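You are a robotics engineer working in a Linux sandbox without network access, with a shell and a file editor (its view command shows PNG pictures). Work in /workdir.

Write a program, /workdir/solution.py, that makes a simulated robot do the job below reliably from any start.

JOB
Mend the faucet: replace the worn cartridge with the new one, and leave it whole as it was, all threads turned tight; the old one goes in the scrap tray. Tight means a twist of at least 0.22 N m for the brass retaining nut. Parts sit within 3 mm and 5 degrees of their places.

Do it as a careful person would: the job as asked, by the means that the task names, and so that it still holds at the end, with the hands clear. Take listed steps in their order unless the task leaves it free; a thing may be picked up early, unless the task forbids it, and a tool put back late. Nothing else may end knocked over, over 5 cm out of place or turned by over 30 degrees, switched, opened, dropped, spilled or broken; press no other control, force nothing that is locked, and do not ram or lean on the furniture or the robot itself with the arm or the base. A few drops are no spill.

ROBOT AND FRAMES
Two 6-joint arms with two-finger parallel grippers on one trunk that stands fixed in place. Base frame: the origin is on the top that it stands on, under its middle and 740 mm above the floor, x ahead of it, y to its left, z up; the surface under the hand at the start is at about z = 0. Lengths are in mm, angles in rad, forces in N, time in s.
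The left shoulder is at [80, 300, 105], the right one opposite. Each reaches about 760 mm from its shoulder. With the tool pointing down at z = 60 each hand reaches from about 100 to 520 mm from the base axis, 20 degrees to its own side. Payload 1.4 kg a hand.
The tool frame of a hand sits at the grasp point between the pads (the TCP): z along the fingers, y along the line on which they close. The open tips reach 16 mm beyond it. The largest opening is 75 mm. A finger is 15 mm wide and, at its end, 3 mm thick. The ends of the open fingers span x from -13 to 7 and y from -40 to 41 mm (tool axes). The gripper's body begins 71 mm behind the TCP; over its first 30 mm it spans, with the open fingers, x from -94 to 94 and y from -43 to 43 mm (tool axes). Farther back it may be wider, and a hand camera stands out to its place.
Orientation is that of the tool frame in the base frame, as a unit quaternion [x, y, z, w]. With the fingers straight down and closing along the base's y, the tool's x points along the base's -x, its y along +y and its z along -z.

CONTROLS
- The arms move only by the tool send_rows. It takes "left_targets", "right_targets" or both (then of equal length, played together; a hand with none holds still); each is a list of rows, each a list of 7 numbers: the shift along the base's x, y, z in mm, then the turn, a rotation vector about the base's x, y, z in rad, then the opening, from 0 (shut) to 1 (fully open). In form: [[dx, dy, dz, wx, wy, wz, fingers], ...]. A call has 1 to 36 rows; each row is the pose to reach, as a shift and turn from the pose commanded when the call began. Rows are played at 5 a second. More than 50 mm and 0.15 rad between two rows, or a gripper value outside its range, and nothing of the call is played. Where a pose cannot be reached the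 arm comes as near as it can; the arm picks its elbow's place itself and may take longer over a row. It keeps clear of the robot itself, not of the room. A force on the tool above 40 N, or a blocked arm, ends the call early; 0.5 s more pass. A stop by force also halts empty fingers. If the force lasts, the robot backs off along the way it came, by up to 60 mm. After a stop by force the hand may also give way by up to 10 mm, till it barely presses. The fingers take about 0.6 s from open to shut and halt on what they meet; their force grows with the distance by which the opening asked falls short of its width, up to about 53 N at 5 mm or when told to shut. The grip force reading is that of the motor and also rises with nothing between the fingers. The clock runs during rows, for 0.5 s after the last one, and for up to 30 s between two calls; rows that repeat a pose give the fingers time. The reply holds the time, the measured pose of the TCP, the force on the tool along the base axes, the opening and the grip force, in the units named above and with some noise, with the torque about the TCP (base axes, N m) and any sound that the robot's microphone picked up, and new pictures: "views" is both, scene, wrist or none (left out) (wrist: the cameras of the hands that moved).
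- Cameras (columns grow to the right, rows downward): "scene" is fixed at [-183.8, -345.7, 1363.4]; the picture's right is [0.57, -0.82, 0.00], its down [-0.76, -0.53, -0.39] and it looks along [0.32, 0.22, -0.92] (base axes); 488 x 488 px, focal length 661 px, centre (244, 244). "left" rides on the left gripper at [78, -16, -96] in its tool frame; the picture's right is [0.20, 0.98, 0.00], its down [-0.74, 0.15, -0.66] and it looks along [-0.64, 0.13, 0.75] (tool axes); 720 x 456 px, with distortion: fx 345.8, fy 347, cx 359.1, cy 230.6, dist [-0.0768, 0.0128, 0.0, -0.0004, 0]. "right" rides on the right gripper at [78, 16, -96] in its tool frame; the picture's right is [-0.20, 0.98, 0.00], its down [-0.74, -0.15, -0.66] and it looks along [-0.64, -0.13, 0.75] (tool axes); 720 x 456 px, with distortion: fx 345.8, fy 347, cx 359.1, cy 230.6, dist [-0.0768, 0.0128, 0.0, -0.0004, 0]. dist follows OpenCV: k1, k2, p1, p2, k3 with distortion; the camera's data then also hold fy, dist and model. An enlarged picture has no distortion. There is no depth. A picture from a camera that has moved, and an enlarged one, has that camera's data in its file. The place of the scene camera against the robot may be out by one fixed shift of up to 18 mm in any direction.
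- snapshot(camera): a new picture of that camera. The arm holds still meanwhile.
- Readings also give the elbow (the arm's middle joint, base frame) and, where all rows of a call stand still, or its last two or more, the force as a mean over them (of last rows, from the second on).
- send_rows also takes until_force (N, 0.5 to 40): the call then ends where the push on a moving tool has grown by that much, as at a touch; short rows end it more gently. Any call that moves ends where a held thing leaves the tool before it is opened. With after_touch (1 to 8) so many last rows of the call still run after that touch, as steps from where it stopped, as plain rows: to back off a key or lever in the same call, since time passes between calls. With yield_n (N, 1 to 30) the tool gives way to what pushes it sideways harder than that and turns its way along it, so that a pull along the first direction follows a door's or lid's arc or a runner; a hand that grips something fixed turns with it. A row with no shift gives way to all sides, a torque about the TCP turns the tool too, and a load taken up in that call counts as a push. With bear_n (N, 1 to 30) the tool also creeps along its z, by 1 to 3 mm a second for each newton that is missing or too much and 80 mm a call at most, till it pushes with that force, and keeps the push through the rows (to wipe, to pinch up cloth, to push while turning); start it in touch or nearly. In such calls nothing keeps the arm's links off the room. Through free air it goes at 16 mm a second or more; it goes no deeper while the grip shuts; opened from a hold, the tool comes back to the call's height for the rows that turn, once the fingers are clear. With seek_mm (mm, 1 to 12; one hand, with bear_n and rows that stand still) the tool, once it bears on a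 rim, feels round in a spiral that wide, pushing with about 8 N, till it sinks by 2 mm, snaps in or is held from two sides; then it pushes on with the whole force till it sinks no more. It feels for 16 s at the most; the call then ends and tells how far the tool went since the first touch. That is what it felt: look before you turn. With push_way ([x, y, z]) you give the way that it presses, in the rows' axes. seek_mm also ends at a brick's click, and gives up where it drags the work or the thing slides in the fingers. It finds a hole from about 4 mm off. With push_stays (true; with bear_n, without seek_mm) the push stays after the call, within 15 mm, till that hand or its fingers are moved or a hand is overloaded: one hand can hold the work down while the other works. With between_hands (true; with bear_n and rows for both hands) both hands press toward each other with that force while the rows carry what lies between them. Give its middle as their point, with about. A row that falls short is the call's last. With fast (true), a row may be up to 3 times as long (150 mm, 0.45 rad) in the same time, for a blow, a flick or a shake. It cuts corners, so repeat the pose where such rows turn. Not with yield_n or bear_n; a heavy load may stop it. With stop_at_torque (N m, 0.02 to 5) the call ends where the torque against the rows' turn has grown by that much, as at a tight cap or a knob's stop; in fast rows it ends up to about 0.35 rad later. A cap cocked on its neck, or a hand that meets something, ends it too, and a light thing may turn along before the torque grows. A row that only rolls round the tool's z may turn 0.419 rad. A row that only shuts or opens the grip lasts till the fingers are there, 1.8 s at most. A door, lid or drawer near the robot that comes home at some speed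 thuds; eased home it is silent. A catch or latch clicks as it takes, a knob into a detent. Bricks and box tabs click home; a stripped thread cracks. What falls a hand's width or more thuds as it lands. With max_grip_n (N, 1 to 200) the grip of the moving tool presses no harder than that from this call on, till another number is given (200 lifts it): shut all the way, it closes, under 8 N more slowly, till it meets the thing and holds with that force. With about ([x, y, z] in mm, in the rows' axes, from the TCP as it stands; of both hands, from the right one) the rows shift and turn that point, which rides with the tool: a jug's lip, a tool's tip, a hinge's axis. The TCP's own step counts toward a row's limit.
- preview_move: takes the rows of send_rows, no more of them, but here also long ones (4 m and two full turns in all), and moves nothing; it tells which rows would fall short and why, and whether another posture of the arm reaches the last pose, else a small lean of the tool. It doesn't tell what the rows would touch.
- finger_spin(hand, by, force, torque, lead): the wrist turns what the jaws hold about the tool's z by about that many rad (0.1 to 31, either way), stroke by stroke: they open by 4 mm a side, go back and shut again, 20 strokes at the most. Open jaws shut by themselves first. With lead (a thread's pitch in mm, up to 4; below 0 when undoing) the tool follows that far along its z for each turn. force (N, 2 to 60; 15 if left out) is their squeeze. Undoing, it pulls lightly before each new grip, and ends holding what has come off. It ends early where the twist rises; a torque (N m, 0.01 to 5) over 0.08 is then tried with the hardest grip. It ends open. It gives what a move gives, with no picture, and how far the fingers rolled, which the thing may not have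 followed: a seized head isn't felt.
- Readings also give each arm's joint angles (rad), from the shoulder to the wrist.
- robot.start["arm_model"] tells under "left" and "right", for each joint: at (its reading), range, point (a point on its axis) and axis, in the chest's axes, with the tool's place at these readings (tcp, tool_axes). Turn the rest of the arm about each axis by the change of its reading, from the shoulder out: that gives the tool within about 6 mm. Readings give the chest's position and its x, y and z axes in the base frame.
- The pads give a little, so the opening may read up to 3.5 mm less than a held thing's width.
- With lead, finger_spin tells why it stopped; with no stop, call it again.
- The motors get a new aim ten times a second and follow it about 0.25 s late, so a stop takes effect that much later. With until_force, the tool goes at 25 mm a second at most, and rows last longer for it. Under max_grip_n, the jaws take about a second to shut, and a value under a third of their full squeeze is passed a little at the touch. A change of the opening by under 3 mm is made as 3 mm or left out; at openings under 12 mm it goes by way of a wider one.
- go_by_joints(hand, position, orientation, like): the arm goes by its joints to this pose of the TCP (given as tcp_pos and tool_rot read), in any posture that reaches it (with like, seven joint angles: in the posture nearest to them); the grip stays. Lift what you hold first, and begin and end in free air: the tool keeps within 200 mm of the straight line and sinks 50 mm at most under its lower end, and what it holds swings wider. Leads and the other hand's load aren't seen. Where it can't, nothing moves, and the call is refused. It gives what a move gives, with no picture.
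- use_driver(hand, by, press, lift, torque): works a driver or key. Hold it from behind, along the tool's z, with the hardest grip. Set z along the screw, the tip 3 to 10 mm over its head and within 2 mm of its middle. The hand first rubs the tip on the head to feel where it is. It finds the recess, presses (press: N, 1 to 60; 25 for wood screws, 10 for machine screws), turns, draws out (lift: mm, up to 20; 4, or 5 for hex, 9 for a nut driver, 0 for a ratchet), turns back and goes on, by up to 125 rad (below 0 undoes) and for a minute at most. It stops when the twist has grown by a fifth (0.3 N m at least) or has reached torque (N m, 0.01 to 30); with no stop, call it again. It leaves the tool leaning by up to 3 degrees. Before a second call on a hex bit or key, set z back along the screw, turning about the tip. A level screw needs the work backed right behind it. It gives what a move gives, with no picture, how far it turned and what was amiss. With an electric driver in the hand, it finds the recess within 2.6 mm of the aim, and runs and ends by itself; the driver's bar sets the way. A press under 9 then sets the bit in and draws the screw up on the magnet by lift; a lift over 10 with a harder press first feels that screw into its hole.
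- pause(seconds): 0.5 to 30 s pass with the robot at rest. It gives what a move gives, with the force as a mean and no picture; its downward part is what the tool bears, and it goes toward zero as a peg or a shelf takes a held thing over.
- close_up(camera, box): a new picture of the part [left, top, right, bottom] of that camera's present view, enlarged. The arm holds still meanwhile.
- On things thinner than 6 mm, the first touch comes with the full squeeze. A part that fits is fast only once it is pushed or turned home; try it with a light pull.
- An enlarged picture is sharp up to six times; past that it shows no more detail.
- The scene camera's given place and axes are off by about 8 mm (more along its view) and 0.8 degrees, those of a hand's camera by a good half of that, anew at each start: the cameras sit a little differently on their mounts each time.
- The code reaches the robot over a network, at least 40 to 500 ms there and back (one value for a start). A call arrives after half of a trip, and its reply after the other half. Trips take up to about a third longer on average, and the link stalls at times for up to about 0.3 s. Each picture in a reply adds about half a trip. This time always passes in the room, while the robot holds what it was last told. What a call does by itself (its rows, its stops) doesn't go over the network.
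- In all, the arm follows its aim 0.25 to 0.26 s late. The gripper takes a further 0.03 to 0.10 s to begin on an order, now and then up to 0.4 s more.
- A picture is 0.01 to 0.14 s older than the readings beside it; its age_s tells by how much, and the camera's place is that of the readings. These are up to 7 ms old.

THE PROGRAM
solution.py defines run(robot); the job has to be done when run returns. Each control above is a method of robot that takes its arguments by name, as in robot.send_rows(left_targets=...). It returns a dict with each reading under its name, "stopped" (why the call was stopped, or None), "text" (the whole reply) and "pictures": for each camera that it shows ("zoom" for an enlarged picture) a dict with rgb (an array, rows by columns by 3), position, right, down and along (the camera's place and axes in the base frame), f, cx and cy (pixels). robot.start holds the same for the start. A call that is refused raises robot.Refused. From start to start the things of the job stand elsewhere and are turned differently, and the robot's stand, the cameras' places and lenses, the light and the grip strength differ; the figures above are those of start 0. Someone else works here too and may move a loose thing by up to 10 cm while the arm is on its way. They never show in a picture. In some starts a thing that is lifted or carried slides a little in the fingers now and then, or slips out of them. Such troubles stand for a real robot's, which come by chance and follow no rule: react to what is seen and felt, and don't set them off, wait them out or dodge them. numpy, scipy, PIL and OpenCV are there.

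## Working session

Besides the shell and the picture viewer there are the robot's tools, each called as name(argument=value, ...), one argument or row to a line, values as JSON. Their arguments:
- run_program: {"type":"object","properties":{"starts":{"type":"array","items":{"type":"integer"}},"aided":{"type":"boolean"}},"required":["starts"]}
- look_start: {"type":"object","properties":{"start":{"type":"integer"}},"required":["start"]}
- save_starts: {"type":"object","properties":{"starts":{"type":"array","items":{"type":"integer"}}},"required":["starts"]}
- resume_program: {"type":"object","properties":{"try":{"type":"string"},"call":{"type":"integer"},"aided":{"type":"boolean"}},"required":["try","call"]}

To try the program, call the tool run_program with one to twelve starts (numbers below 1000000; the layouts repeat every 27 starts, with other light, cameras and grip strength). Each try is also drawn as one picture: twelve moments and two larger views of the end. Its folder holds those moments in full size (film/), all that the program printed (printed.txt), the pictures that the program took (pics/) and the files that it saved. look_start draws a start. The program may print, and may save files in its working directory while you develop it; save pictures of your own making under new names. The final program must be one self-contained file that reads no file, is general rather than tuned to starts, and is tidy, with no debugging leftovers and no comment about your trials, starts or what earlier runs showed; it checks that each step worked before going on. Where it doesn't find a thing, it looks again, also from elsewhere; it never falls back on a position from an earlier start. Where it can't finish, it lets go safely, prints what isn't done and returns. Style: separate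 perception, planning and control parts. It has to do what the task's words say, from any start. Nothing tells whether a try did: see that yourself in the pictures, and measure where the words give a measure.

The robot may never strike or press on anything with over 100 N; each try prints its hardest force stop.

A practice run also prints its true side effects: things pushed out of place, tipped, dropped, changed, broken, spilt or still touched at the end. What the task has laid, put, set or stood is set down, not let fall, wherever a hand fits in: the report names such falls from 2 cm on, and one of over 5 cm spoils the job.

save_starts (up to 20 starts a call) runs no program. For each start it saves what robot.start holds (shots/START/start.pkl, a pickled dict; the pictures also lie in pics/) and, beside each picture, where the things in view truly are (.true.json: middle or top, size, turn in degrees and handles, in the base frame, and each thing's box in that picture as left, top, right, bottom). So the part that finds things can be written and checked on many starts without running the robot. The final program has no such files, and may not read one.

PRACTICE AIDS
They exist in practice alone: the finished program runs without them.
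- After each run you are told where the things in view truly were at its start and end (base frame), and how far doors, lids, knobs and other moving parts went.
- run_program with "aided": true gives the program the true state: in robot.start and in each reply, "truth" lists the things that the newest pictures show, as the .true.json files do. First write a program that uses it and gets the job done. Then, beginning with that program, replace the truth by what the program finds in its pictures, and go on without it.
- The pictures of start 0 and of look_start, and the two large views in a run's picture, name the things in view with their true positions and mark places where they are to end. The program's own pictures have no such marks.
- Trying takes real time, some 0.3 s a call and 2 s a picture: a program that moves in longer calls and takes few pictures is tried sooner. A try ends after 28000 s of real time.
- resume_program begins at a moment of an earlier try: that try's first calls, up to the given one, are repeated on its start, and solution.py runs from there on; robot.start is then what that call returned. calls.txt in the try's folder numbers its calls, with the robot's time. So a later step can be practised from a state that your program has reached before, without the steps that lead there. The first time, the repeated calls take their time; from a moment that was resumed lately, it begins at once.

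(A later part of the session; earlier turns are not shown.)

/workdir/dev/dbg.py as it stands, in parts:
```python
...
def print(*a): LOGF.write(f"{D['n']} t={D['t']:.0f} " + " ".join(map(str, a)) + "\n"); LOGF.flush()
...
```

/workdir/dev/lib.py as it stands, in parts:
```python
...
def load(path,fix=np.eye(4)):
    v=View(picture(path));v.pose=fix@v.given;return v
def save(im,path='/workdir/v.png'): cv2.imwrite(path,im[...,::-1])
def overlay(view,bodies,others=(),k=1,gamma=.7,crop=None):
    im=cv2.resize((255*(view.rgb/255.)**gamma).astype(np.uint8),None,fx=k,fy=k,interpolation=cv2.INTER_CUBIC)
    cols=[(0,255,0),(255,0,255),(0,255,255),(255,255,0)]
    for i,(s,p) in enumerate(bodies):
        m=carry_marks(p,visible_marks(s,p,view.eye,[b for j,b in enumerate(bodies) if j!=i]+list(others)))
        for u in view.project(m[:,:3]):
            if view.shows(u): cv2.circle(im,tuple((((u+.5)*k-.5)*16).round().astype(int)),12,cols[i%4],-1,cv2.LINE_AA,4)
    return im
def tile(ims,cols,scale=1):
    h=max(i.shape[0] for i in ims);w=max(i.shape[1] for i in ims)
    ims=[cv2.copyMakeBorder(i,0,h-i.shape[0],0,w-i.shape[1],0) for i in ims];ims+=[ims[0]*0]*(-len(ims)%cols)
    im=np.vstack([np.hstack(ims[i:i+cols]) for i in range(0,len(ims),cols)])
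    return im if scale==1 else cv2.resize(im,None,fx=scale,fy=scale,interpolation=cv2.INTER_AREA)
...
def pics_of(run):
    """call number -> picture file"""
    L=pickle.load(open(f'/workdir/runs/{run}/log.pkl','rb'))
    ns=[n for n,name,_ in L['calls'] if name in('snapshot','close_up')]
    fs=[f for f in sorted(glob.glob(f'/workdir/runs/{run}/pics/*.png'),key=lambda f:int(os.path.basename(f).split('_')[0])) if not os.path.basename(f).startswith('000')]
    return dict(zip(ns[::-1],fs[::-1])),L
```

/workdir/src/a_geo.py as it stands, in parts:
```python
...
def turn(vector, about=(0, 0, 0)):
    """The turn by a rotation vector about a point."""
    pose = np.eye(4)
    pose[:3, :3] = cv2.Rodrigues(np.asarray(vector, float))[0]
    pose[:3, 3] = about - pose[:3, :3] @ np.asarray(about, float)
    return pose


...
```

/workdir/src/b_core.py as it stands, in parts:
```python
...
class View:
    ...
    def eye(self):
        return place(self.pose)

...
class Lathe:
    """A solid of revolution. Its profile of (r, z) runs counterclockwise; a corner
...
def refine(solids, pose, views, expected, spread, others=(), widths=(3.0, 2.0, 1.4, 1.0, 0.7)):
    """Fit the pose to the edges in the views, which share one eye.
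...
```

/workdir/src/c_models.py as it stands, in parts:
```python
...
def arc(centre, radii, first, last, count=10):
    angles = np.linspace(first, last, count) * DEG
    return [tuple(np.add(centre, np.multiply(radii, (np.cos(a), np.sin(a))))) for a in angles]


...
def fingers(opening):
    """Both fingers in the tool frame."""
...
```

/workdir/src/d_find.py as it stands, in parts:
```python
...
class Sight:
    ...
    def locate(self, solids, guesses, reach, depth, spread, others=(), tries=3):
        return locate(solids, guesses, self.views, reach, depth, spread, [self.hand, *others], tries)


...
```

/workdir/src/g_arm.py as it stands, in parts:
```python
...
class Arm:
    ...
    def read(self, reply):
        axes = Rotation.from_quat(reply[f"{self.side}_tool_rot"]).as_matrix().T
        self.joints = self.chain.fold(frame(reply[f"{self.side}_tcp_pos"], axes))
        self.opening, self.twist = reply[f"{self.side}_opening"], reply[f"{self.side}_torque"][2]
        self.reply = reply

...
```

View /workdir/v.png

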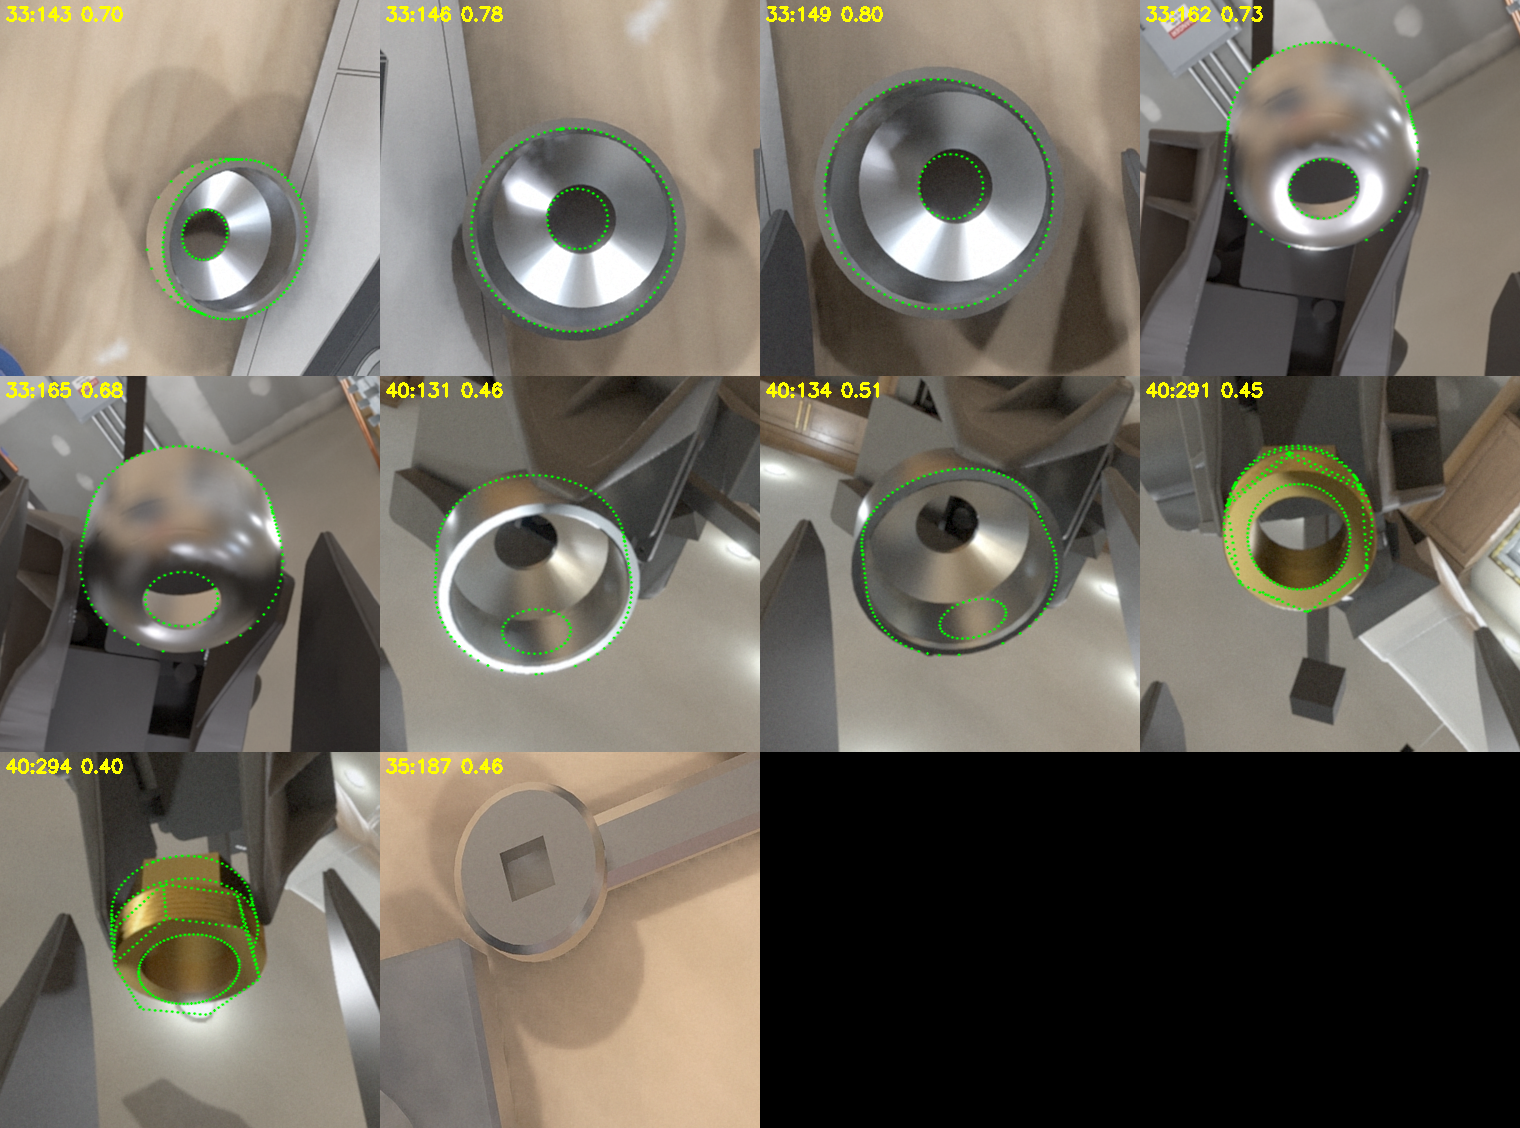

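```bash
cd /workdir; rm -f v.png; cat > dev/t44.py <<'E'
exec(open('/workdir/dev/lib.py').read())
from scipy.optimize import minimize
def dome(ri,rc,zc,rh,zh): return [Lathe([(ri,115,True),(25,115,True),*arc((13.8,129.5),(11.2,13.15),0,90,30),(8.4,142.65,True),(rh,zh,True),(rc,zc,True)],spacing=1.5)]
C=[]
for run,ns,flip in (('032_start33',(143,146,149),0),('032_start40',(131,134),1),('032_start40',(153,),0)):
    P,L=pics_of(run)
    for n in ns:
        fits=[f for f in L['fits'] if any(m==n for m,_ in f['views']) and (n!=153 or f['out'][0][2,2]<-.8)];f=max(fits,key=lambda f:f['out'][1]);V=[]
        for m,p in f['views']: v=load(P[m]);v.pose=p;V.append(v)
        g=f['out'][0]
        if flip: g=g@turn(X*np.pi,Z*128)
        G=[g@turn(np.array([a,b,0]),Z*128) for a in(-.2,0,.2) for b in(-.2,0,.2)]
        o=[(fingers(f['opening']),f['tool'])]
        p,s=locate(dome(22.8,21,130,8.4,140),G,V,10,20,[20,20,20,.3,.3,.002],o,tries=5);C.append([V,p,o]);print(n,s)
def score(x,up=False):
    D=dome(*x);t=0
    for c in C:
        p,s=refine(D,c[1],c[0],c[1],[20,20,20,.3,.3,.002],c[2],widths=(2,1,.7));t+=s
        if up:c[1]=p
    return t/len(C)
x=np.array([22.8,21,130,8.4,140.])
for it in range(2):
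  for k,st in ((1,.6),(2,1.2),(0,.2),(4,.8)):
    c=[x+np.eye(5)[k]*st*j for j in range(-3,4)];s=[score(y) for y in c];x=c[np.argmax(s)];print(x,max(s));score(x,True)
save(tile([overlay(c[0][1],[(dome(*x),c[1])])[40:-40,170:-170] for c in C],3))
E
python3 dev/t44.py
```

```text
143 0.703066412807417
146 0.8386134768858489
149 0.8040433656840387
131 0.6700096963608047
134 0.5399920194611859
153 0.7568452550065053
[ 22.8  21.  130.    8.4 140. ] 0.726385370818288
[ 22.8  21.  131.2   8.4 140. ] 0.7303785817983028
[ 22.6  21.  131.2   8.4 140. ] 0.7419839949888821
[ 22.6  21.  131.2   8.4 140. ] 0.7410633274315935
[ 22.6  21.  131.2   8.4 140. ] 0.7410365896479342
[ 22.6  21.  131.2   8.4 140. ] 0.7409222861829248
[ 22.6  21.  131.2   8.4 140. ] 0.741231914172736
[ 22.6  21.  131.2   8.4 140. ] 0.7407729055100786
```

View /workdir/v.png

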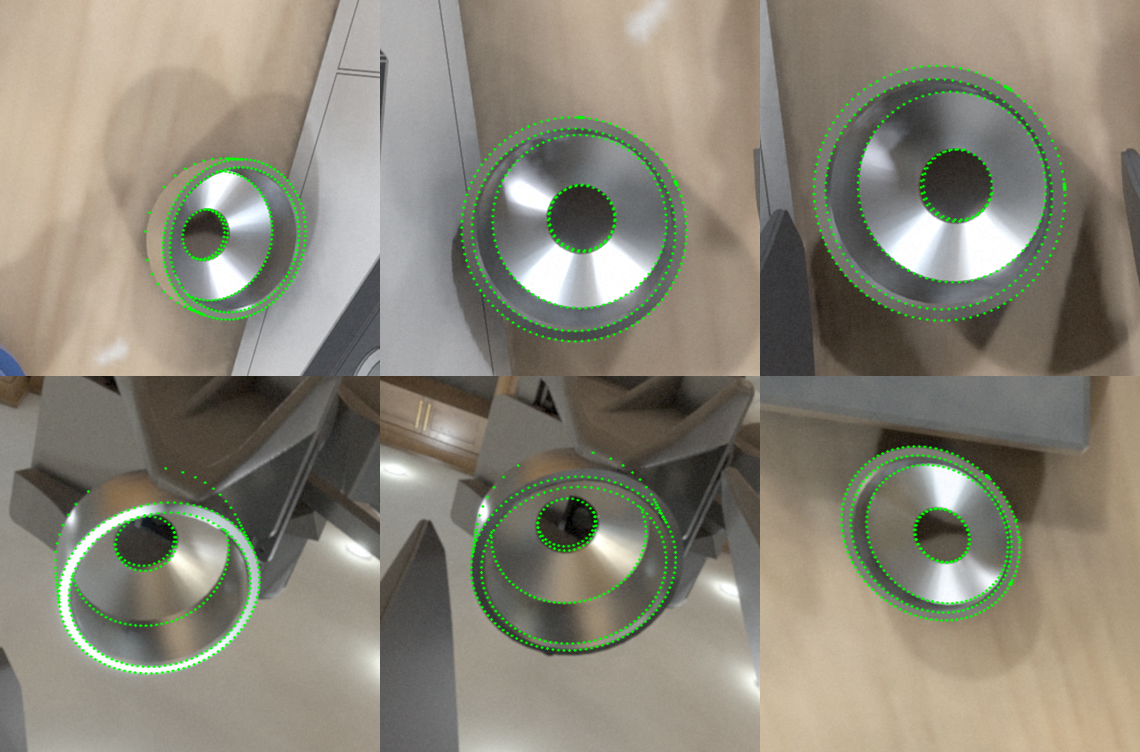

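```bash
cd /workdir; ls; wc -l src/*.py; cat dev/cfg.json; cat src/a_geo.py src/b_core.py
```

```text
__pycache__
bak
dev
m0.png
m1.png
m2.png
mont.py
pics
runs
shots
solution.py
src
start0
v.png
  114 src/a_geo.py
  298 src/b_core.py
   57 src/c_models.py
  189 src/d_find.py
  241 src/d_world.py
   86 src/e_chain.py
  231 src/f_plan.py
  192 src/g_arm.py
  513 src/h_job.py
 1921 total
{"drops":2,"chance":0.12,"toss":0.5,"share":0.7}
"""Mend a faucet: swap its worn cartridge for the new one and put it together again.

The file has five parts: geometry, perception, planning, control and the job.
Poses are 4 x 4 matrices; lengths are in mm and angles in rad.
"""
import itertools
from contextlib import suppress

import cv2
import numpy as np
from scipy.spatial import ConvexHull
from scipy.spatial.transform import Rotation

# ============================================================================
# Geometry
# ============================================================================

X, Y, Z = np.eye(3)
DEG = np.pi / 180
HOME = np.eye(4)
ALL_ROUND = np.arange(0, 360, 15) * DEG


def unit(v):
    v = np.asarray(v, float)
    return v / np.maximum(np.linalg.norm(v, axis=-1, keepdims=True), 1e-12)


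def wrap(angle, period=2 * np.pi):
    return (angle + period / 2) % period - period / 2


def heading(angle):
    return np.array([np.cos(angle), np.sin(angle), 0.0])


def bearing(v):
    return np.arctan2(v[1], v[0])


def shift(v):
    pose = np.eye(4)
    pose[:3, 3] = v
    return pose


def frame(origin, axes):
    pose = shift(origin)
    pose[:3, :3] = Rotation.from_matrix(np.transpose(axes)).as_matrix()
    return pose


def turn(vector, about=(0, 0, 0)):
    """The turn by a rotation vector about a point."""
    pose = np.eye(4)
    pose[:3, :3] = cv2.Rodrigues(np.asarray(vector, float))[0]
    pose[:3, 3] = about - pose[:3, :3] @ np.asarray(about, float)
    return pose


def turn_between(a, b):
    """The rotation vector of the shortest turn from direction a to direction b."""
    axis = np.cross(unit(a), unit(b))
    return unit(axis) * np.arctan2(np.linalg.norm(axis), unit(a) @ unit(b))


def rotation_vector(pose):
    return Rotation.from_matrix(pose[:3, :3]).as_rotvec()


def inverse(pose):
    return np.linalg.inv(pose)


def carry(pose, points):
    return np.asarray(points, float) @ pose[:3, :3].T + pose[:3, 3]


def place(pose):
    return pose[:3, 3]


def yaw_of(pose):
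    return np.arctan2(pose[1, 0] - pose[0, 1], pose[0, 0] + pose[1, 1])


def tilt_of(pose):
    return np.arccos(np.clip(pose[2, 2], -1, 1))


def difference(a, b):
    """Shift and rotation vector, in base axes, that lead from pose b to pose a."""
    return np.r_[place(a) - place(b), rotation_vector(a @ inverse(b))]


def moved(pose, step):
    """The pose after a shift and a turn about its own origin, both in base axes."""
    return shift(step[:3]) @ turn(step[3:], place(pose)) @ pose


def blend(a, b, share):
    return moved(a, difference(b, a) * share)


def raised(pose, lift):
    return shift(Z * lift) @ pose


def turns_of(pose, angles):
    return [turn(Z * angle, place(pose)) @ pose for angle in angles]


class Trouble(Exception):
    """A step did not work out."""


# ============================================================================
# Perception: cameras, solid models and fitting them to the edges in pictures
# ============================================================================

class View:
    """A picture with its camera, whose pose may be corrected."""

    def __init__(self, picture):
        self.rgb = np.asarray(picture["rgb"], np.uint8)
        self.given = self.pose = frame(picture["position"], [picture[k] for k in ("right", "down", "along")])
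        self.focal = np.array([picture["f"], picture.get("fy", picture["f"])], float)
        self.centre = np.array([picture["cx"], picture["cy"]], float)
        self.dist = np.array(picture.get("dist", np.zeros(5)), float)
        self.size = np.array(self.rgb.shape[1::-1])
        self.log = np.log(cv2.GaussianBlur(self.rgb.astype(np.float32), (0, 0), 0.8) + 25)
        self.fields = {}

    @property
    def eye(self):
        return place(self.pose)

    def project(self, points):
        local = (np.asarray(points, float) - self.eye) @ self.pose[:3, :3]
        x, y = np.moveaxis(local[..., :2] / np.maximum(local[..., 2:], 1e-3), -1, 0)
        k1, k2, p1, p2, k3 = self.dist
        r = np.minimum(x * x + y * y, 3.0)
        gain = 1 + r * (k1 + r * (k2 + r * k3))
        bent = [x * gain + 2 * p1 * x * y + p2 * (r + 2 * x * x),
                y * gain + 2 * p2 * x * y + p1 * (r + 2 * y * y)]
        return np.stack(bent, -1) * self.focal + self.centre

    def ray(self, pixel):
        matrix = np.diag([*self.focal, 1.0])
        matrix[:2, 2] = self.centre
        flat = cv2.undistortPoints(np.array([[pixel]], float), matrix, self.dist)[0, 0]
        return self.pose[:3, :3] @ [*flat, 1.0]

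    def at_height(self, pixel, z):
        ray = self.ray(pixel)
        return self.eye + ray * (z - self.eye[2]) / min(ray[2], -1e-3)

    def pixels_per_mm(self, point):
        return self.focal[0] / max((point - self.eye) @ self.pose[:3, 2], 20.0)

    def shows(self, pixels, border=2):
        return np.all((pixels > border) & (pixels < self.size - 1 - border), axis=-1)

    def outline(self, points, tangents):
        """Pixels and unit normals of edge points."""
        pixels = self.project(points)
        along = unit(self.project(points + 0.1 * tangents) - pixels)
        return pixels, np.c_[-along[:, 1], along[:, 0]]

    def edge_field(self, blur):
        """Edge directions as doubled angles, near unit length on any clear edge."""
        if blur not in self.fields:
            gx, gy = (cv2.Sobel(self.log, -1, *d, scale=1 / 8) for d in ((1, 0), (0, 1)))
            field = np.dstack([(gx * gx - gy * gy).sum(2), (2 * gx * gy).sum(2)])
            field /= (gx * gx + gy * gy).sum(2)[..., None] + 0.05 ** 2
            self.fields[blur] = cv2.GaussianBlur(field, (0, 0), blur)
        return self.fields[blur]

    def edges_across(self, pixels, normals, reach):
        """Offsets and clearness (0 to 1) of the edges on a line across each point."""
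        steps = np.arange(-reach - 2, reach + 3, dtype=float)
        line = pixels[:, None] + steps[:, None] * normals[:, None]
        side = 1.5 * np.c_[normals[:, 1], -normals[:, 0]][:, None]
        strips = [sample(self.log, line + k * side) for k in (-1, 0, 1)]
        mean = sum(strips) / 3
        slope = np.linalg.norm(mean[:, 2:] - mean[:, :-2], axis=2) / 2
        slant = np.linalg.norm(strips[2] - strips[0], axis=2)[:, 2:-2] / 3
        before, here, after = slope[:, :-2], slope[:, 1:-1], slope[:, 2:]
        peak = (here > before) & (here >= after)
        offsets = steps[2:-2] + peak * 0.5 * (after - before) / np.maximum(2 * here - before - after, 1e-9)
        return offsets, peak * here ** 2 / (here ** 2 + 6 * slant ** 2 + 0.035 ** 2)


def sample(image, pixels):
    return cv2.remap(image, pixels.astype(np.float32), None, cv2.INTER_LINEAR,
                     borderMode=cv2.BORDER_REPLICATE)


def segment_points(a, b, spacing):
    a, b = np.asarray(a, float), np.asarray(b, float)
    count = max(1, int(np.linalg.norm(b - a) / spacing))
    points = a + (np.arange(count)[:, None] + 0.5) / count * (b - a)
    return np.c_[points, np.tile(unit(b - a), (count, 1))]


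class Block:
    """A convex solid with the straight edges that are worth looking for."""

    def __init__(self, corners, lines=(), spacing=2.0):
        self.corners = np.asarray(corners, float)
        self.middle = self.corners.mean(0)
        self.planes = np.unique(ConvexHull(self.corners).equations.round(6), axis=0)
        self.marks = np.vstack([np.zeros((0, 6))] + [segment_points(a, b, spacing) for a, b in lines])

    @classmethod
    def between(cls, bottom, top, spacing=2.0):
        """The solid between two polygons, with all its edges."""
        bottom, top = np.asarray(bottom, float), np.asarray(top, float)
        lines = [*zip(bottom, np.roll(bottom, 1, 0)), *zip(top, np.roll(top, 1, 0)), *zip(bottom, top)]
        return cls(np.vstack([bottom, top]), lines, spacing)

    @classmethod
    def prism(cls, polygon, low, high, spacing=2.0):
        return cls.between([(x, y, low) for x, y in polygon], [(x, y, high) for x, y in polygon], spacing)

    def edges(self, eye):
        return self.marks

    def crossing(self, points, eye):
        """Where the lines from the points to the eye enter and leave, as shares."""
        start = points @ self.planes[:, :3].T + self.planes[:, 3] + 0.3
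        rate = (eye - points) @ self.planes[:, :3].T
        share = -start / np.where(rate == 0, 1e-9, rate)
        return np.where(rate < 0, share, 0).max(1).clip(0), np.where(rate >= 0, share, 1).min(1).clip(None, 1)

    def hides(self, points, eye):
        enter, leave = self.crossing(points, eye)
        return enter < leave

    def distance(self, points):
        return (points @ self.planes[:, :3].T + self.planes[:, 3]).max(-1)


class Lathe:
    """A solid of revolution. Its profile of (r, z) runs counterclockwise; a corner
    given as (r, z, True) shows as a ring."""

    CELL = 0.2

    def __init__(self, profile, pose=HOME, spacing=2.0):
        self.pose, self.back = pose, inverse(pose)
        corners = np.array([corner[:2] for corner in profile], float)
        self.low = np.array([0, corners[:, 1].min()]) - 1
        self.radius, self.top = corners.max(0)
        cells = (corners - self.low) / self.CELL
        section = np.zeros((cells.max(0)[::-1] + 6).astype(int), np.uint8)
        cv2.fillPoly(section, [cells.round().astype(np.int32)], 1)
        section[:, :5] = section[:, 5:6]
        self.section = cv2.erode(section, np.ones((4, 4), np.uint8)) > 0
        self.box = Block.prism(rectangle(2 * self.radius + 1, 2 * self.radius + 1), self.low[1], self.top + 1)
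        self.middle = carry(pose, self.box.middle)
        self.rings = np.vstack([np.zeros((0, 6))] + [ring(*c[:2], spacing) for c in profile if len(c) > 2])
        walls = [segment_points([*a, 0], [*b, 0], spacing) for a, b in zip(corners, corners[1:]) if b[1] > a[1]]
        self.walls = np.vstack([np.zeros((0, 6))] + walls)

    def edges(self, eye):
        eye = carry(self.back, eye)
        r, z, _, dr, dz, _ = self.walls.T
        cosine = (dz * r + dr * (eye[2] - z)) / (dz * np.hypot(*eye[:2]) + 1e-9)
        marks = [self.rings]
        for sign in (1, -1):
            angle = bearing(eye) + sign * np.arccos(cosine.clip(-1, 1))
            c, s = np.cos(angle), np.sin(angle)
            points = np.c_[r * c, r * s, z]
            tangents = unit(np.cross(np.c_[dz * c, dz * s, -dr], eye - points))
            marks.append(np.c_[points, tangents][np.abs(cosine) < 1])
        return carry_marks(self.pose, np.vstack(marks))

    def hides(self, points, eye):
        points, eye = carry(self.back, points), carry(self.back, eye)
        enter, leave = self.box.crossing(points, eye)
        hidden = enter < leave
        shares = np.linspace(enter[hidden], leave[hidden], 40).T[..., None]
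        path = points[hidden, None] + shares * (eye - points[hidden, None])
        column = ((np.hypot(path[..., 0], path[..., 1]) - self.low[0]) / self.CELL + 1).astype(int)
        row = ((path[..., 2] - self.low[1]) / self.CELL + 1).astype(int)
        rows, columns = self.section.shape
        hidden[hidden] = self.section[row.clip(0, rows - 1), column.clip(0, columns - 1)].any(1)
        return hidden

    def distance(self, points):
        x, y, z = carry(self.back, points).T
        return np.max([np.hypot(x, y) - self.radius, self.low[1] - z, z - self.top], 0)


def rectangle(width, length, chamfer=0.0, middle=(0, 0)):
    x, y = width / 2, length / 2
    corners = [(x, y - chamfer), (x - chamfer, y), (chamfer - x, y), (-x, y - chamfer)]
    corners = np.array(corners if chamfer else corners[::2])
    return np.vstack([corners, -corners]) + middle


def ring(radius, z, spacing):
    angle = np.linspace(0, 2 * np.pi, max(8, int(2 * np.pi * radius / spacing)), endpoint=False)
    c, s = np.cos(angle), np.sin(angle)
    return np.c_[radius * c, radius * s, z + 0 * c, -s, c, 0 * c]


def middle_of(solids):
    """The point on the z axis that is level with the solids' middles."""
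    return Z * np.mean([solid.middle[2] for solid in solids])


def carry_marks(pose, marks):
    return np.c_[carry(pose, marks[:, :3]), marks[:, 3:] @ pose[:3, :3].T]


def hidden_by(bodies, points, eye):
    """Which points the bodies, given as (solids, pose), hide from the eye."""
    hidden = np.zeros(len(points), bool)
    for solids, pose in bodies:
        back = inverse(pose)
        local, local_eye = carry(back, points), carry(back, eye)
        for solid in solids:
            hidden[~hidden] = solid.hides(local[~hidden], local_eye)
    return hidden


def visible_marks(solids, pose, eye, others=()):
    """Edge points and tangents of the solids, in their own frame, that the eye sees."""
    marks = np.vstack([solid.edges(carry(inverse(pose), eye)) for solid in solids])
    return marks[~hidden_by([(solids, pose), *others], carry(pose, marks[:, :3]), eye)]


def best_shift(view, marks, reach, depth):
    """Slide the edge points by up to `reach` in x and y and `depth` along the line of sight.
    Returns how well they best meet the picture's edges, and that shift."""
    marks = marks[view.shows(view.project(marks[:, :3]))]
    if len(marks) < 20:
        return -1.0, np.zeros(3)
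    marks = marks[::len(marks) // 250 + 1]
    points, middle = marks[:, :3], marks[:, :3].mean(0)
    pixels, normals = view.outline(points, marks[:, 3:])
    scale = view.pixels_per_mm(middle)
    stride = max(2, round(reach * scale / 14))
    across, along = (np.arange(-round(far / step), round(far / step) + 1) * step
                     for far, step in ((reach, stride / scale), (depth, max(4.0, 3 * stride / scale))))
    shifts = np.stack(np.meshgrid(across, across, along), -1).reshape(-1, 3) @ [X, Y, unit(middle - view.eye)]
    slopes = np.stack([view.project(points + axis) - pixels for axis in (X, Y, Z)]).astype(np.float32)
    field = sample(view.edge_field(0.6 * stride), pixels + np.tensordot(shifts.astype(np.float32), slopes, 1))
    nx, ny = normals.T
    scores = (field[..., 0] @ (nx * nx - ny * ny) + field[..., 1] @ (2 * nx * ny)) / max(len(points), 60)
    return scores.max(), shifts[scores.argmax()]


def refine(solids, pose, views, expected, spread, others=(), widths=(3.0, 2.0, 1.4, 1.0, 0.7)):
    """Fit the pose to the edges in the views, which share one eye.

    The pose is held near `expected` by `spread`: three lengths along the base's axes and three
    angles about its own. Returns the pose and the share of the outline that was found.
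    """
    axes = np.eye(6)
    axes[3:, 3:] = expected[:3, :3]
    stiffness = axes @ np.diag(1 / np.square(spread)) @ axes.T
    pivot = shift(middle_of(solids))
    found = np.zeros(0)
    for width in widths:
        local = visible_marks(solids, pose, views[0].eye, others)
        for _ in range(3):
            marks = carry_marks(pose, local)
            normal, pull = stiffness.copy(), stiffness @ difference(expected @ pivot, pose @ pivot)
            found = np.zeros(0)
            for view in views:
                jacobian, offset, weight, blur = edge_pull(view, marks, place(pose @ pivot), width)
                normal += (jacobian.T * weight) @ jacobian / (3 * blur) ** 2
                pull += (jacobian.T * weight) @ offset / (3 * blur) ** 2
                found = np.r_[found, weight]
            pose = moved(pose @ pivot, np.linalg.solve(normal, pull)) @ inverse(pivot)
    return pose, found.sum() / max(len(found), 60)


def edge_pull(view, marks, origin, width):
    """For each edge point in the view: how a move of the body shifts it across its edge,
    how far off the picture's edge lies, and how surely there is one."""
    blur = width * np.sqrt(view.focal[0] / 346)
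    pixels, normals = view.outline(marks[:, :3], marks[:, 3:])
    keep = view.shows(pixels, 4)
    points, pixels, normals = marks[keep, :3], pixels[keep], normals[keep]
    if not keep.any():
        return np.zeros((0, 6)), np.zeros(0), np.zeros(0), blur
    offsets, clearness = view.edges_across(pixels, normals, int(3 * blur + 1))
    likelihood = clearness * np.exp(-0.5 * (offsets / blur) ** 2)
    total = likelihood.sum(1)
    slopes = np.stack([((view.project(points + 0.1 * axis) - pixels) * normals).sum(1) / 0.1
                       for axis in (X, Y, Z)], 1)
    offset = (likelihood * offsets).sum(1) / (total + 1e-9)
    return np.c_[slopes, np.cross(points - origin, slopes)], offset, 1.25 * total / (total + 0.25), blur


def locate(solids, guesses, views, reach, depth, spread, others=(), tries=3):
    """Search round each guessed pose and refine the likeliest: (pose, share of outline found)."""
    ranked = []
    for guess in guesses:
        marks = carry_marks(guess, visible_marks(solids, guess, views[0].eye, others))
        score, step = best_shift(views[0], marks, reach, depth)
        ranked.append((score, shift(step) @ guess, guess))
    ranked.sort(key=lambda entry: -entry[0])
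    return best_of([refine(solids, pose, views, guess, spread, others) for _, pose, guess in ranked[:tries]])


def best_of(fits):
    return max(fits, key=lambda fit: fit[1])
```

```bash
cd /workdir; cat src/c_models.py src/d_find.py
```

```text
# The faucet and its parts, each in the frame of the whole faucet: the origin is on the
# table under the body, the spout points along -x and the lever along -y.

def rod(a, b, radius, spacing=3.0):
    axis = np.subtract(b, a)
    length = np.linalg.norm(axis)
    return Lathe([(0, 0), (radius, 0), (radius, length), (0, length)],
                 shift(a) @ turn(turn_between(Z, axis)), spacing)


def spot(x, y, z, radius):
    return Lathe([(0, -0.4), (radius, -0.4), (radius, 0, True), (0, 0)], shift([x, y, z]), 1.0)


def arc(centre, radii, first, last, count=10):
    angles = np.linspace(first, last, count) * DEG
    return [tuple(np.add(centre, np.multiply(radii, (np.cos(a), np.sin(a))))) for a in angles]


SLAB = Block.prism(rectangle(240, 180, middle=(-70, 40)), 0.5, 30, spacing=4.0)
BODY = Lathe([(0, 30), (31.15, 30), (31.15, 35, True), (24.4, 40.1, True), (24.4, 115.5, True), (21.4, 115, True),
              (21.35, 120.9, True), (19.3, 121.5, True), (19.5, 111), (17.5, 110), (17.5, 81), (0, 81)])
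SPOUT = rod((-22, 0, 53.8), (-160, 0, 115.1), 10.6)
NOZZLE = Block([(x, y, z) for x in (-190, -160) for y in (-11, 11) for z in (85, 127)])
FAUCET = [SLAB, BODY, SPOUT]
POLE = rod((0, 0, 0), (0, 0, 500), 38)          # the robot's own post
PEDESTAL = rod((0, 0, 0), (0, 0, 150), 64)      # the foot of an arm

CARTRIDGE = [Lathe([(0, 81), (16, 81), (17, 85.8, True), (17, 112.7, True), (12, 112.7, True), (12, 132.8, True),
                    (10.9, 134.1, True), (0, 134.1)], spacing=1.5), rod(Z * 134.1, Z * 155.4, 5.6)]

HEXAGON = [18.4 * heading(a)[:2] for a in np.arange(30, 360, 60) * DEG]
NUT = [Lathe([(12.5, 111), (18.2, 111), (19, 112.2, True), (19, 121.2, True), (12.5, 121.2)], spacing=1.5),
       Block.prism(HEXAGON, 121.2, 133.3, spacing=1.5), spot(0, 0, 133.4, 12.35)]

DOME = [Lathe([(22, 115), (25, 115, True), *arc((13.8, 129.5), (11.2, 13.15), 0, 90, 30), (8.4, 142.65, True),
               (10, 140), (22, 131)], spacing=1.5)]

ARM_SECTION = [(8.1, 162.7), (5, 165.95), (-5, 165.95), (-8.1, 162.7), (-5, 157.5), (5, 157.5)]
LEVER_ARM = Block.between(*([(x, y, z) for x, z in ARM_SECTION] for y in (-14, -85)), spacing=3.0)
LEVER = [Lathe([(0, 144), (18, 145.8, True), (18, 162.75, True), (14.9, 167, True), (0, 167)], spacing=1.5),
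         LEVER_ARM, spot(-5, 0, 167, 2.9), spot(5, 0, 167, 2.9)]


def fingers(opening):
    """Both fingers in the tool frame."""
    corners = np.array([(6.5, 0, 15), (6.3, 3.4, 15.1), (6.8, 7.8, -11.6), (7.1, 22.9, -48.4), (-6.7, 0.3, 14.9),
                        (-56, 2.9, -41.5), (9.8, 3.8, -62), (-6.7, 3.4, 14.9), (-66, 24, -62), (8, 25, -62),
                        (-66, 4, -62), (-28, 7.8, -11.6), (8, 1.5, -11.6), (-29, 1.5, -11.6)])
    solids = []
    for side in (1, -1):
        c = (corners + Y * opening / 2) * (1, side, 1)
        solids.append(Block(c[[0, 1, 2, 4, 7, 11, 12, 13]], [c[[1, 2]], c[[0, 4]], c[[0, 6]]], spacing=1.5))
        solids.append(Block(c[[2, 3, 5, 6, 8, 9, 10, 11, 12, 13]], [c[[2, 3]], c[[4, 5]]], spacing=1.5))
    return solids


# ----------------------------------------------------------------------------
# Finding things with the hand cameras
# ----------------------------------------------------------------------------

ROUGH = [25, 25, 12, 0.06, 0.06, 0.08]
CELL = 4.0
GRID = np.stack(np.meshgrid(np.arange(-60, 560, CELL), np.arange(-660, 660, CELL), 0.0), -1)[:, :, 0]


class HandCamera:
    """Where a camera sits on its hand: as given, and as its view of the fingers shows."""

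    def __init__(self, chain, picture, tool):
        self.chain = chain
        self.given = self.mount = inverse(tool) @ View(picture).given
        self.table_colour = np.zeros(2)

    def calibrate(self, sights):
        views = [sight.pictures[0] for sight in sights]
        for view in views:
            view.pose = self.given
        pose, share = locate(fingers(sights[0].opening), [HOME], views, 16, 16, [10] * 3 + [0.007] * 3)
        if share < 0.5:
            raise Trouble("a hand's camera does not show its fingers")
        self.mount = inverse(pose) @ self.given
        near = (GRID[..., 0] > 120) & (GRID[..., 0] < 400) & (np.abs(GRID[..., 1] - self.chain.base[1]) < 180)
        self.table_colour = np.array([np.nanmedian([sight.from_above(chroma(sight.pictures[0])[..., k], 0)[near]
                                                    for sight in sights]) for k in (0, 1)])


class Sight:
    """What a hand's camera sees from one posture: a wide picture, and perhaps a close one."""

    LOAD = Block.prism(rectangle(70, 40), -30, 65)      # the room that a held part may take up

    def __init__(self, camera, picture, opening, loaded=False):
        self.camera, self.opening, self.loaded, self.pictures = camera, opening, loaded, [View(picture)]
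        self.joints = camera.chain.fold(self.pictures[0].given @ inverse(camera.given))

    @property
    def tool(self):
        return self.camera.chain.pose_at(self.joints)

    @property
    def views(self):
        """The pictures, placed by all that is known of the arm by now."""
        fix = self.tool @ self.camera.mount @ inverse(self.pictures[0].given)
        for view in self.pictures:
            view.pose = fix @ view.given
        return self.pictures

    @property
    def hand(self):
        return fingers(self.opening), self.tool

    @property
    def middle(self):
        """The point of the table in the middle of what the fingers leave free."""
        view = self.views[0]
        return view.at_height(view.size * (0.5, 0.25), 0)

    def open_pixels(self):
        """Mask of the wide picture without the gripper."""
        view, (solids, tool) = self.views[0], self.hand
        mask = np.ones(view.rgb.shape[:2], np.uint8)
        for solid in solids + [self.LOAD] * self.loaded:
            outline = cv2.convexHull(view.project(carry(tool, solid.corners)).astype(np.int32))
            cv2.fillConvexPoly(mask, outline, 0)
        mask[int(0.75 * len(mask)):] = 0
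        return cv2.erode(mask, np.ones((21, 21), np.uint8))

    def from_above(self, image, height):
        """An image of the wide picture's size, laid on the grid at this height; NaN where unseen."""
        view = self.views[0]
        pixels = view.project(GRID + Z * height)
        steep = unit(view.eye - GRID)[..., 2] > 0.5
        seen = view.shows(pixels) & steep & (sample(self.open_pixels(), pixels) > 0)
        return np.where(seen, sample(image.astype(np.float32), pixels), np.nan)

    def shows(self, point):
        view = self.views[0]
        return view.shows(view.project(point))

    def tint(self):
        """Redness and blueness of the wide picture, against the table's colour."""
        return chroma(self.pictures[0]) - self.camera.table_colour

    def is_blue(self, point):
        pixels = self.views[0].project(point) + np.moveaxis(np.mgrid[-6:7, -6:7], 0, -1)
        return np.median(sample(self.tint() @ (-1, 1), pixels)) > 0.55

    def locate(self, solids, guesses, reach, depth, spread, others=(), tries=3):
        return locate(solids, guesses, self.views, reach, depth, spread, [self.hand, *others], tries)


def chroma(view):
    return view.log[..., ::2] - view.log[..., 1:2]


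def mean_of(maps, unseen):
    seen = np.isfinite(maps).sum(0)
    return np.where(seen > 0, np.nansum(maps, 0) / np.maximum(seen, 1), unseen)


def grid_pose(row, column, yaw):
    return shift(GRID[row, column]) @ turn(Z * yaw)


def match_rectangle(evidence, width, length):
    """Middle and yaw of the rectangle that best fits a grid of evidence from -1 to 1."""
    offsets = np.stack(np.meshgrid(*[np.arange(-180, 181, CELL)] * 2, 0.0), -1)[:, :, 0]
    best = (-np.inf, None)
    for yaw in np.arange(0, 180, 5) * DEG:
        beyond = (np.abs(carry(turn(-Z * yaw), offsets)[..., :2]) - (width / 2, length / 2)).max(-1)
        kernel = np.select([beyond < 0, beyond < 20], [1.0, -1.0])
        score = cv2.filter2D(evidence, -1, kernel, borderType=cv2.BORDER_CONSTANT)
        if score.max() > best[0]:
            best = score.max(), grid_pose(*np.unravel_index(score.argmax(), score.shape), yaw)
    return best[1]


def dark_and_grey(sight):
    view = sight.pictures[0]
    light = view.log[..., 0]
    bright = np.percentile(light[sight.open_pixels() > 0], 90)
    return (light < bright - 0.45) & (sight.tint() @ (-1, 1) > 0.17)


def find_faucet(sights, solids):
    """The faucet, found by its dark slab: (pose, share of outline found, sight)."""
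    slabs = [2 * sight.from_above(dark_and_grey(sight), 30) - 1 for sight in sights]
    middle = match_rectangle(mean_of(slabs, -0.3), 240, 180)
    fits = [(None, 0.0, None)]
    for yaws in ((0, 180), (90, 270), (20, 200, -20, 160), (70, 250, 110, 290)):
        for slab in turns_of(middle, np.array(yaws) * DEG):
            guesses = [pose @ shift(-SLAB.middle * (1, 1, 0)) for pose in turns_of(slab, np.arange(-8, 9, 4) * DEG)]
            fits += [(*sight.locate(solids, guesses, 48, 24, ROUGH, tries=4), sight)
                     for sight in sights if sight.shows(carry(guesses[2], Z * 100))]
        if best_of(fits)[1] > 0.6:
            break
    return best_of(fits)


def find_tray(sights):
    """The pose of the red tray, or None."""
    red = mean_of([2 * sight.from_above(sight.tint() @ (1, 0.5) > 0.28, 20) - 1 for sight in sights], 0.0)
    tray = match_rectangle(red, 110, 150)
    inside = np.all(np.abs(carry(inverse(tray), GRID)[..., :2]) < (50, 70), -1)
    return tray if np.mean(red[inside] > 0) > 0.6 else None


def blue_cells(sight):
    return sight.from_above(sight.tint() @ (-1, 1) > 0.6, 0) > 0.5


def changed_cells(sight, earlier):
    """The grid cells that look different than in an earlier sight from the same posture."""
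    now, then = (np.dstack([each.from_above(each.pictures[0].log[..., k], 0) for k in range(3)])
                 for each in (sight, earlier))
    now -= np.nanmedian(now - then, axis=(0, 1))
    above = now - cv2.dilate(np.nan_to_num(then, nan=np.inf), None)
    below = cv2.erode(np.nan_to_num(then, nan=-np.inf), None) - now
    return np.maximum(above, below).max(2) > 0.14


def spots_in(cells):
    """The middles of part-sized patches of grid cells."""
    density, spots = cv2.GaussianBlur(cells.astype(np.float32), (0, 0), 10 / CELL), []
    while density.max() > 0.33:
        spots.append(GRID[np.unravel_index(density.argmax(), density.shape)])
        density[np.linalg.norm(GRID - spots[-1], axis=2) < 36] = 0
    return spots


def busy_pixels(sight):
    """Long sharp edges, and colours other than the table's."""
    view = sight.pictures[0]
    smooth = cv2.GaussianBlur(view.log.mean(2), (0, 0), 0.7)
    slopes = [(1500 * cv2.Sobel(smooth, -1, *d, scale=1 / 8)).astype(np.int16) for d in ((1, 0), (0, 1))]
    _, labels, stats, _ = cv2.connectedComponentsWithStats(cv2.Canny(*slopes, 28, 60, L2gradient=True))
    edges = (labels > 0) & (stats[:, 2:4].max(1) > 18)[labels]
    return cv2.dilate((edges | (np.linalg.norm(sight.tint(), axis=2) > 0.22)).astype(np.uint8), np.ones((15, 15)))


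def clutter(sights):
    """The grid cells that are not bare table, or that none of the sights shows."""
    return mean_of([sight.from_above(busy_pixels(sight), 5) for sight in sights], 1.0) > 0.55
```

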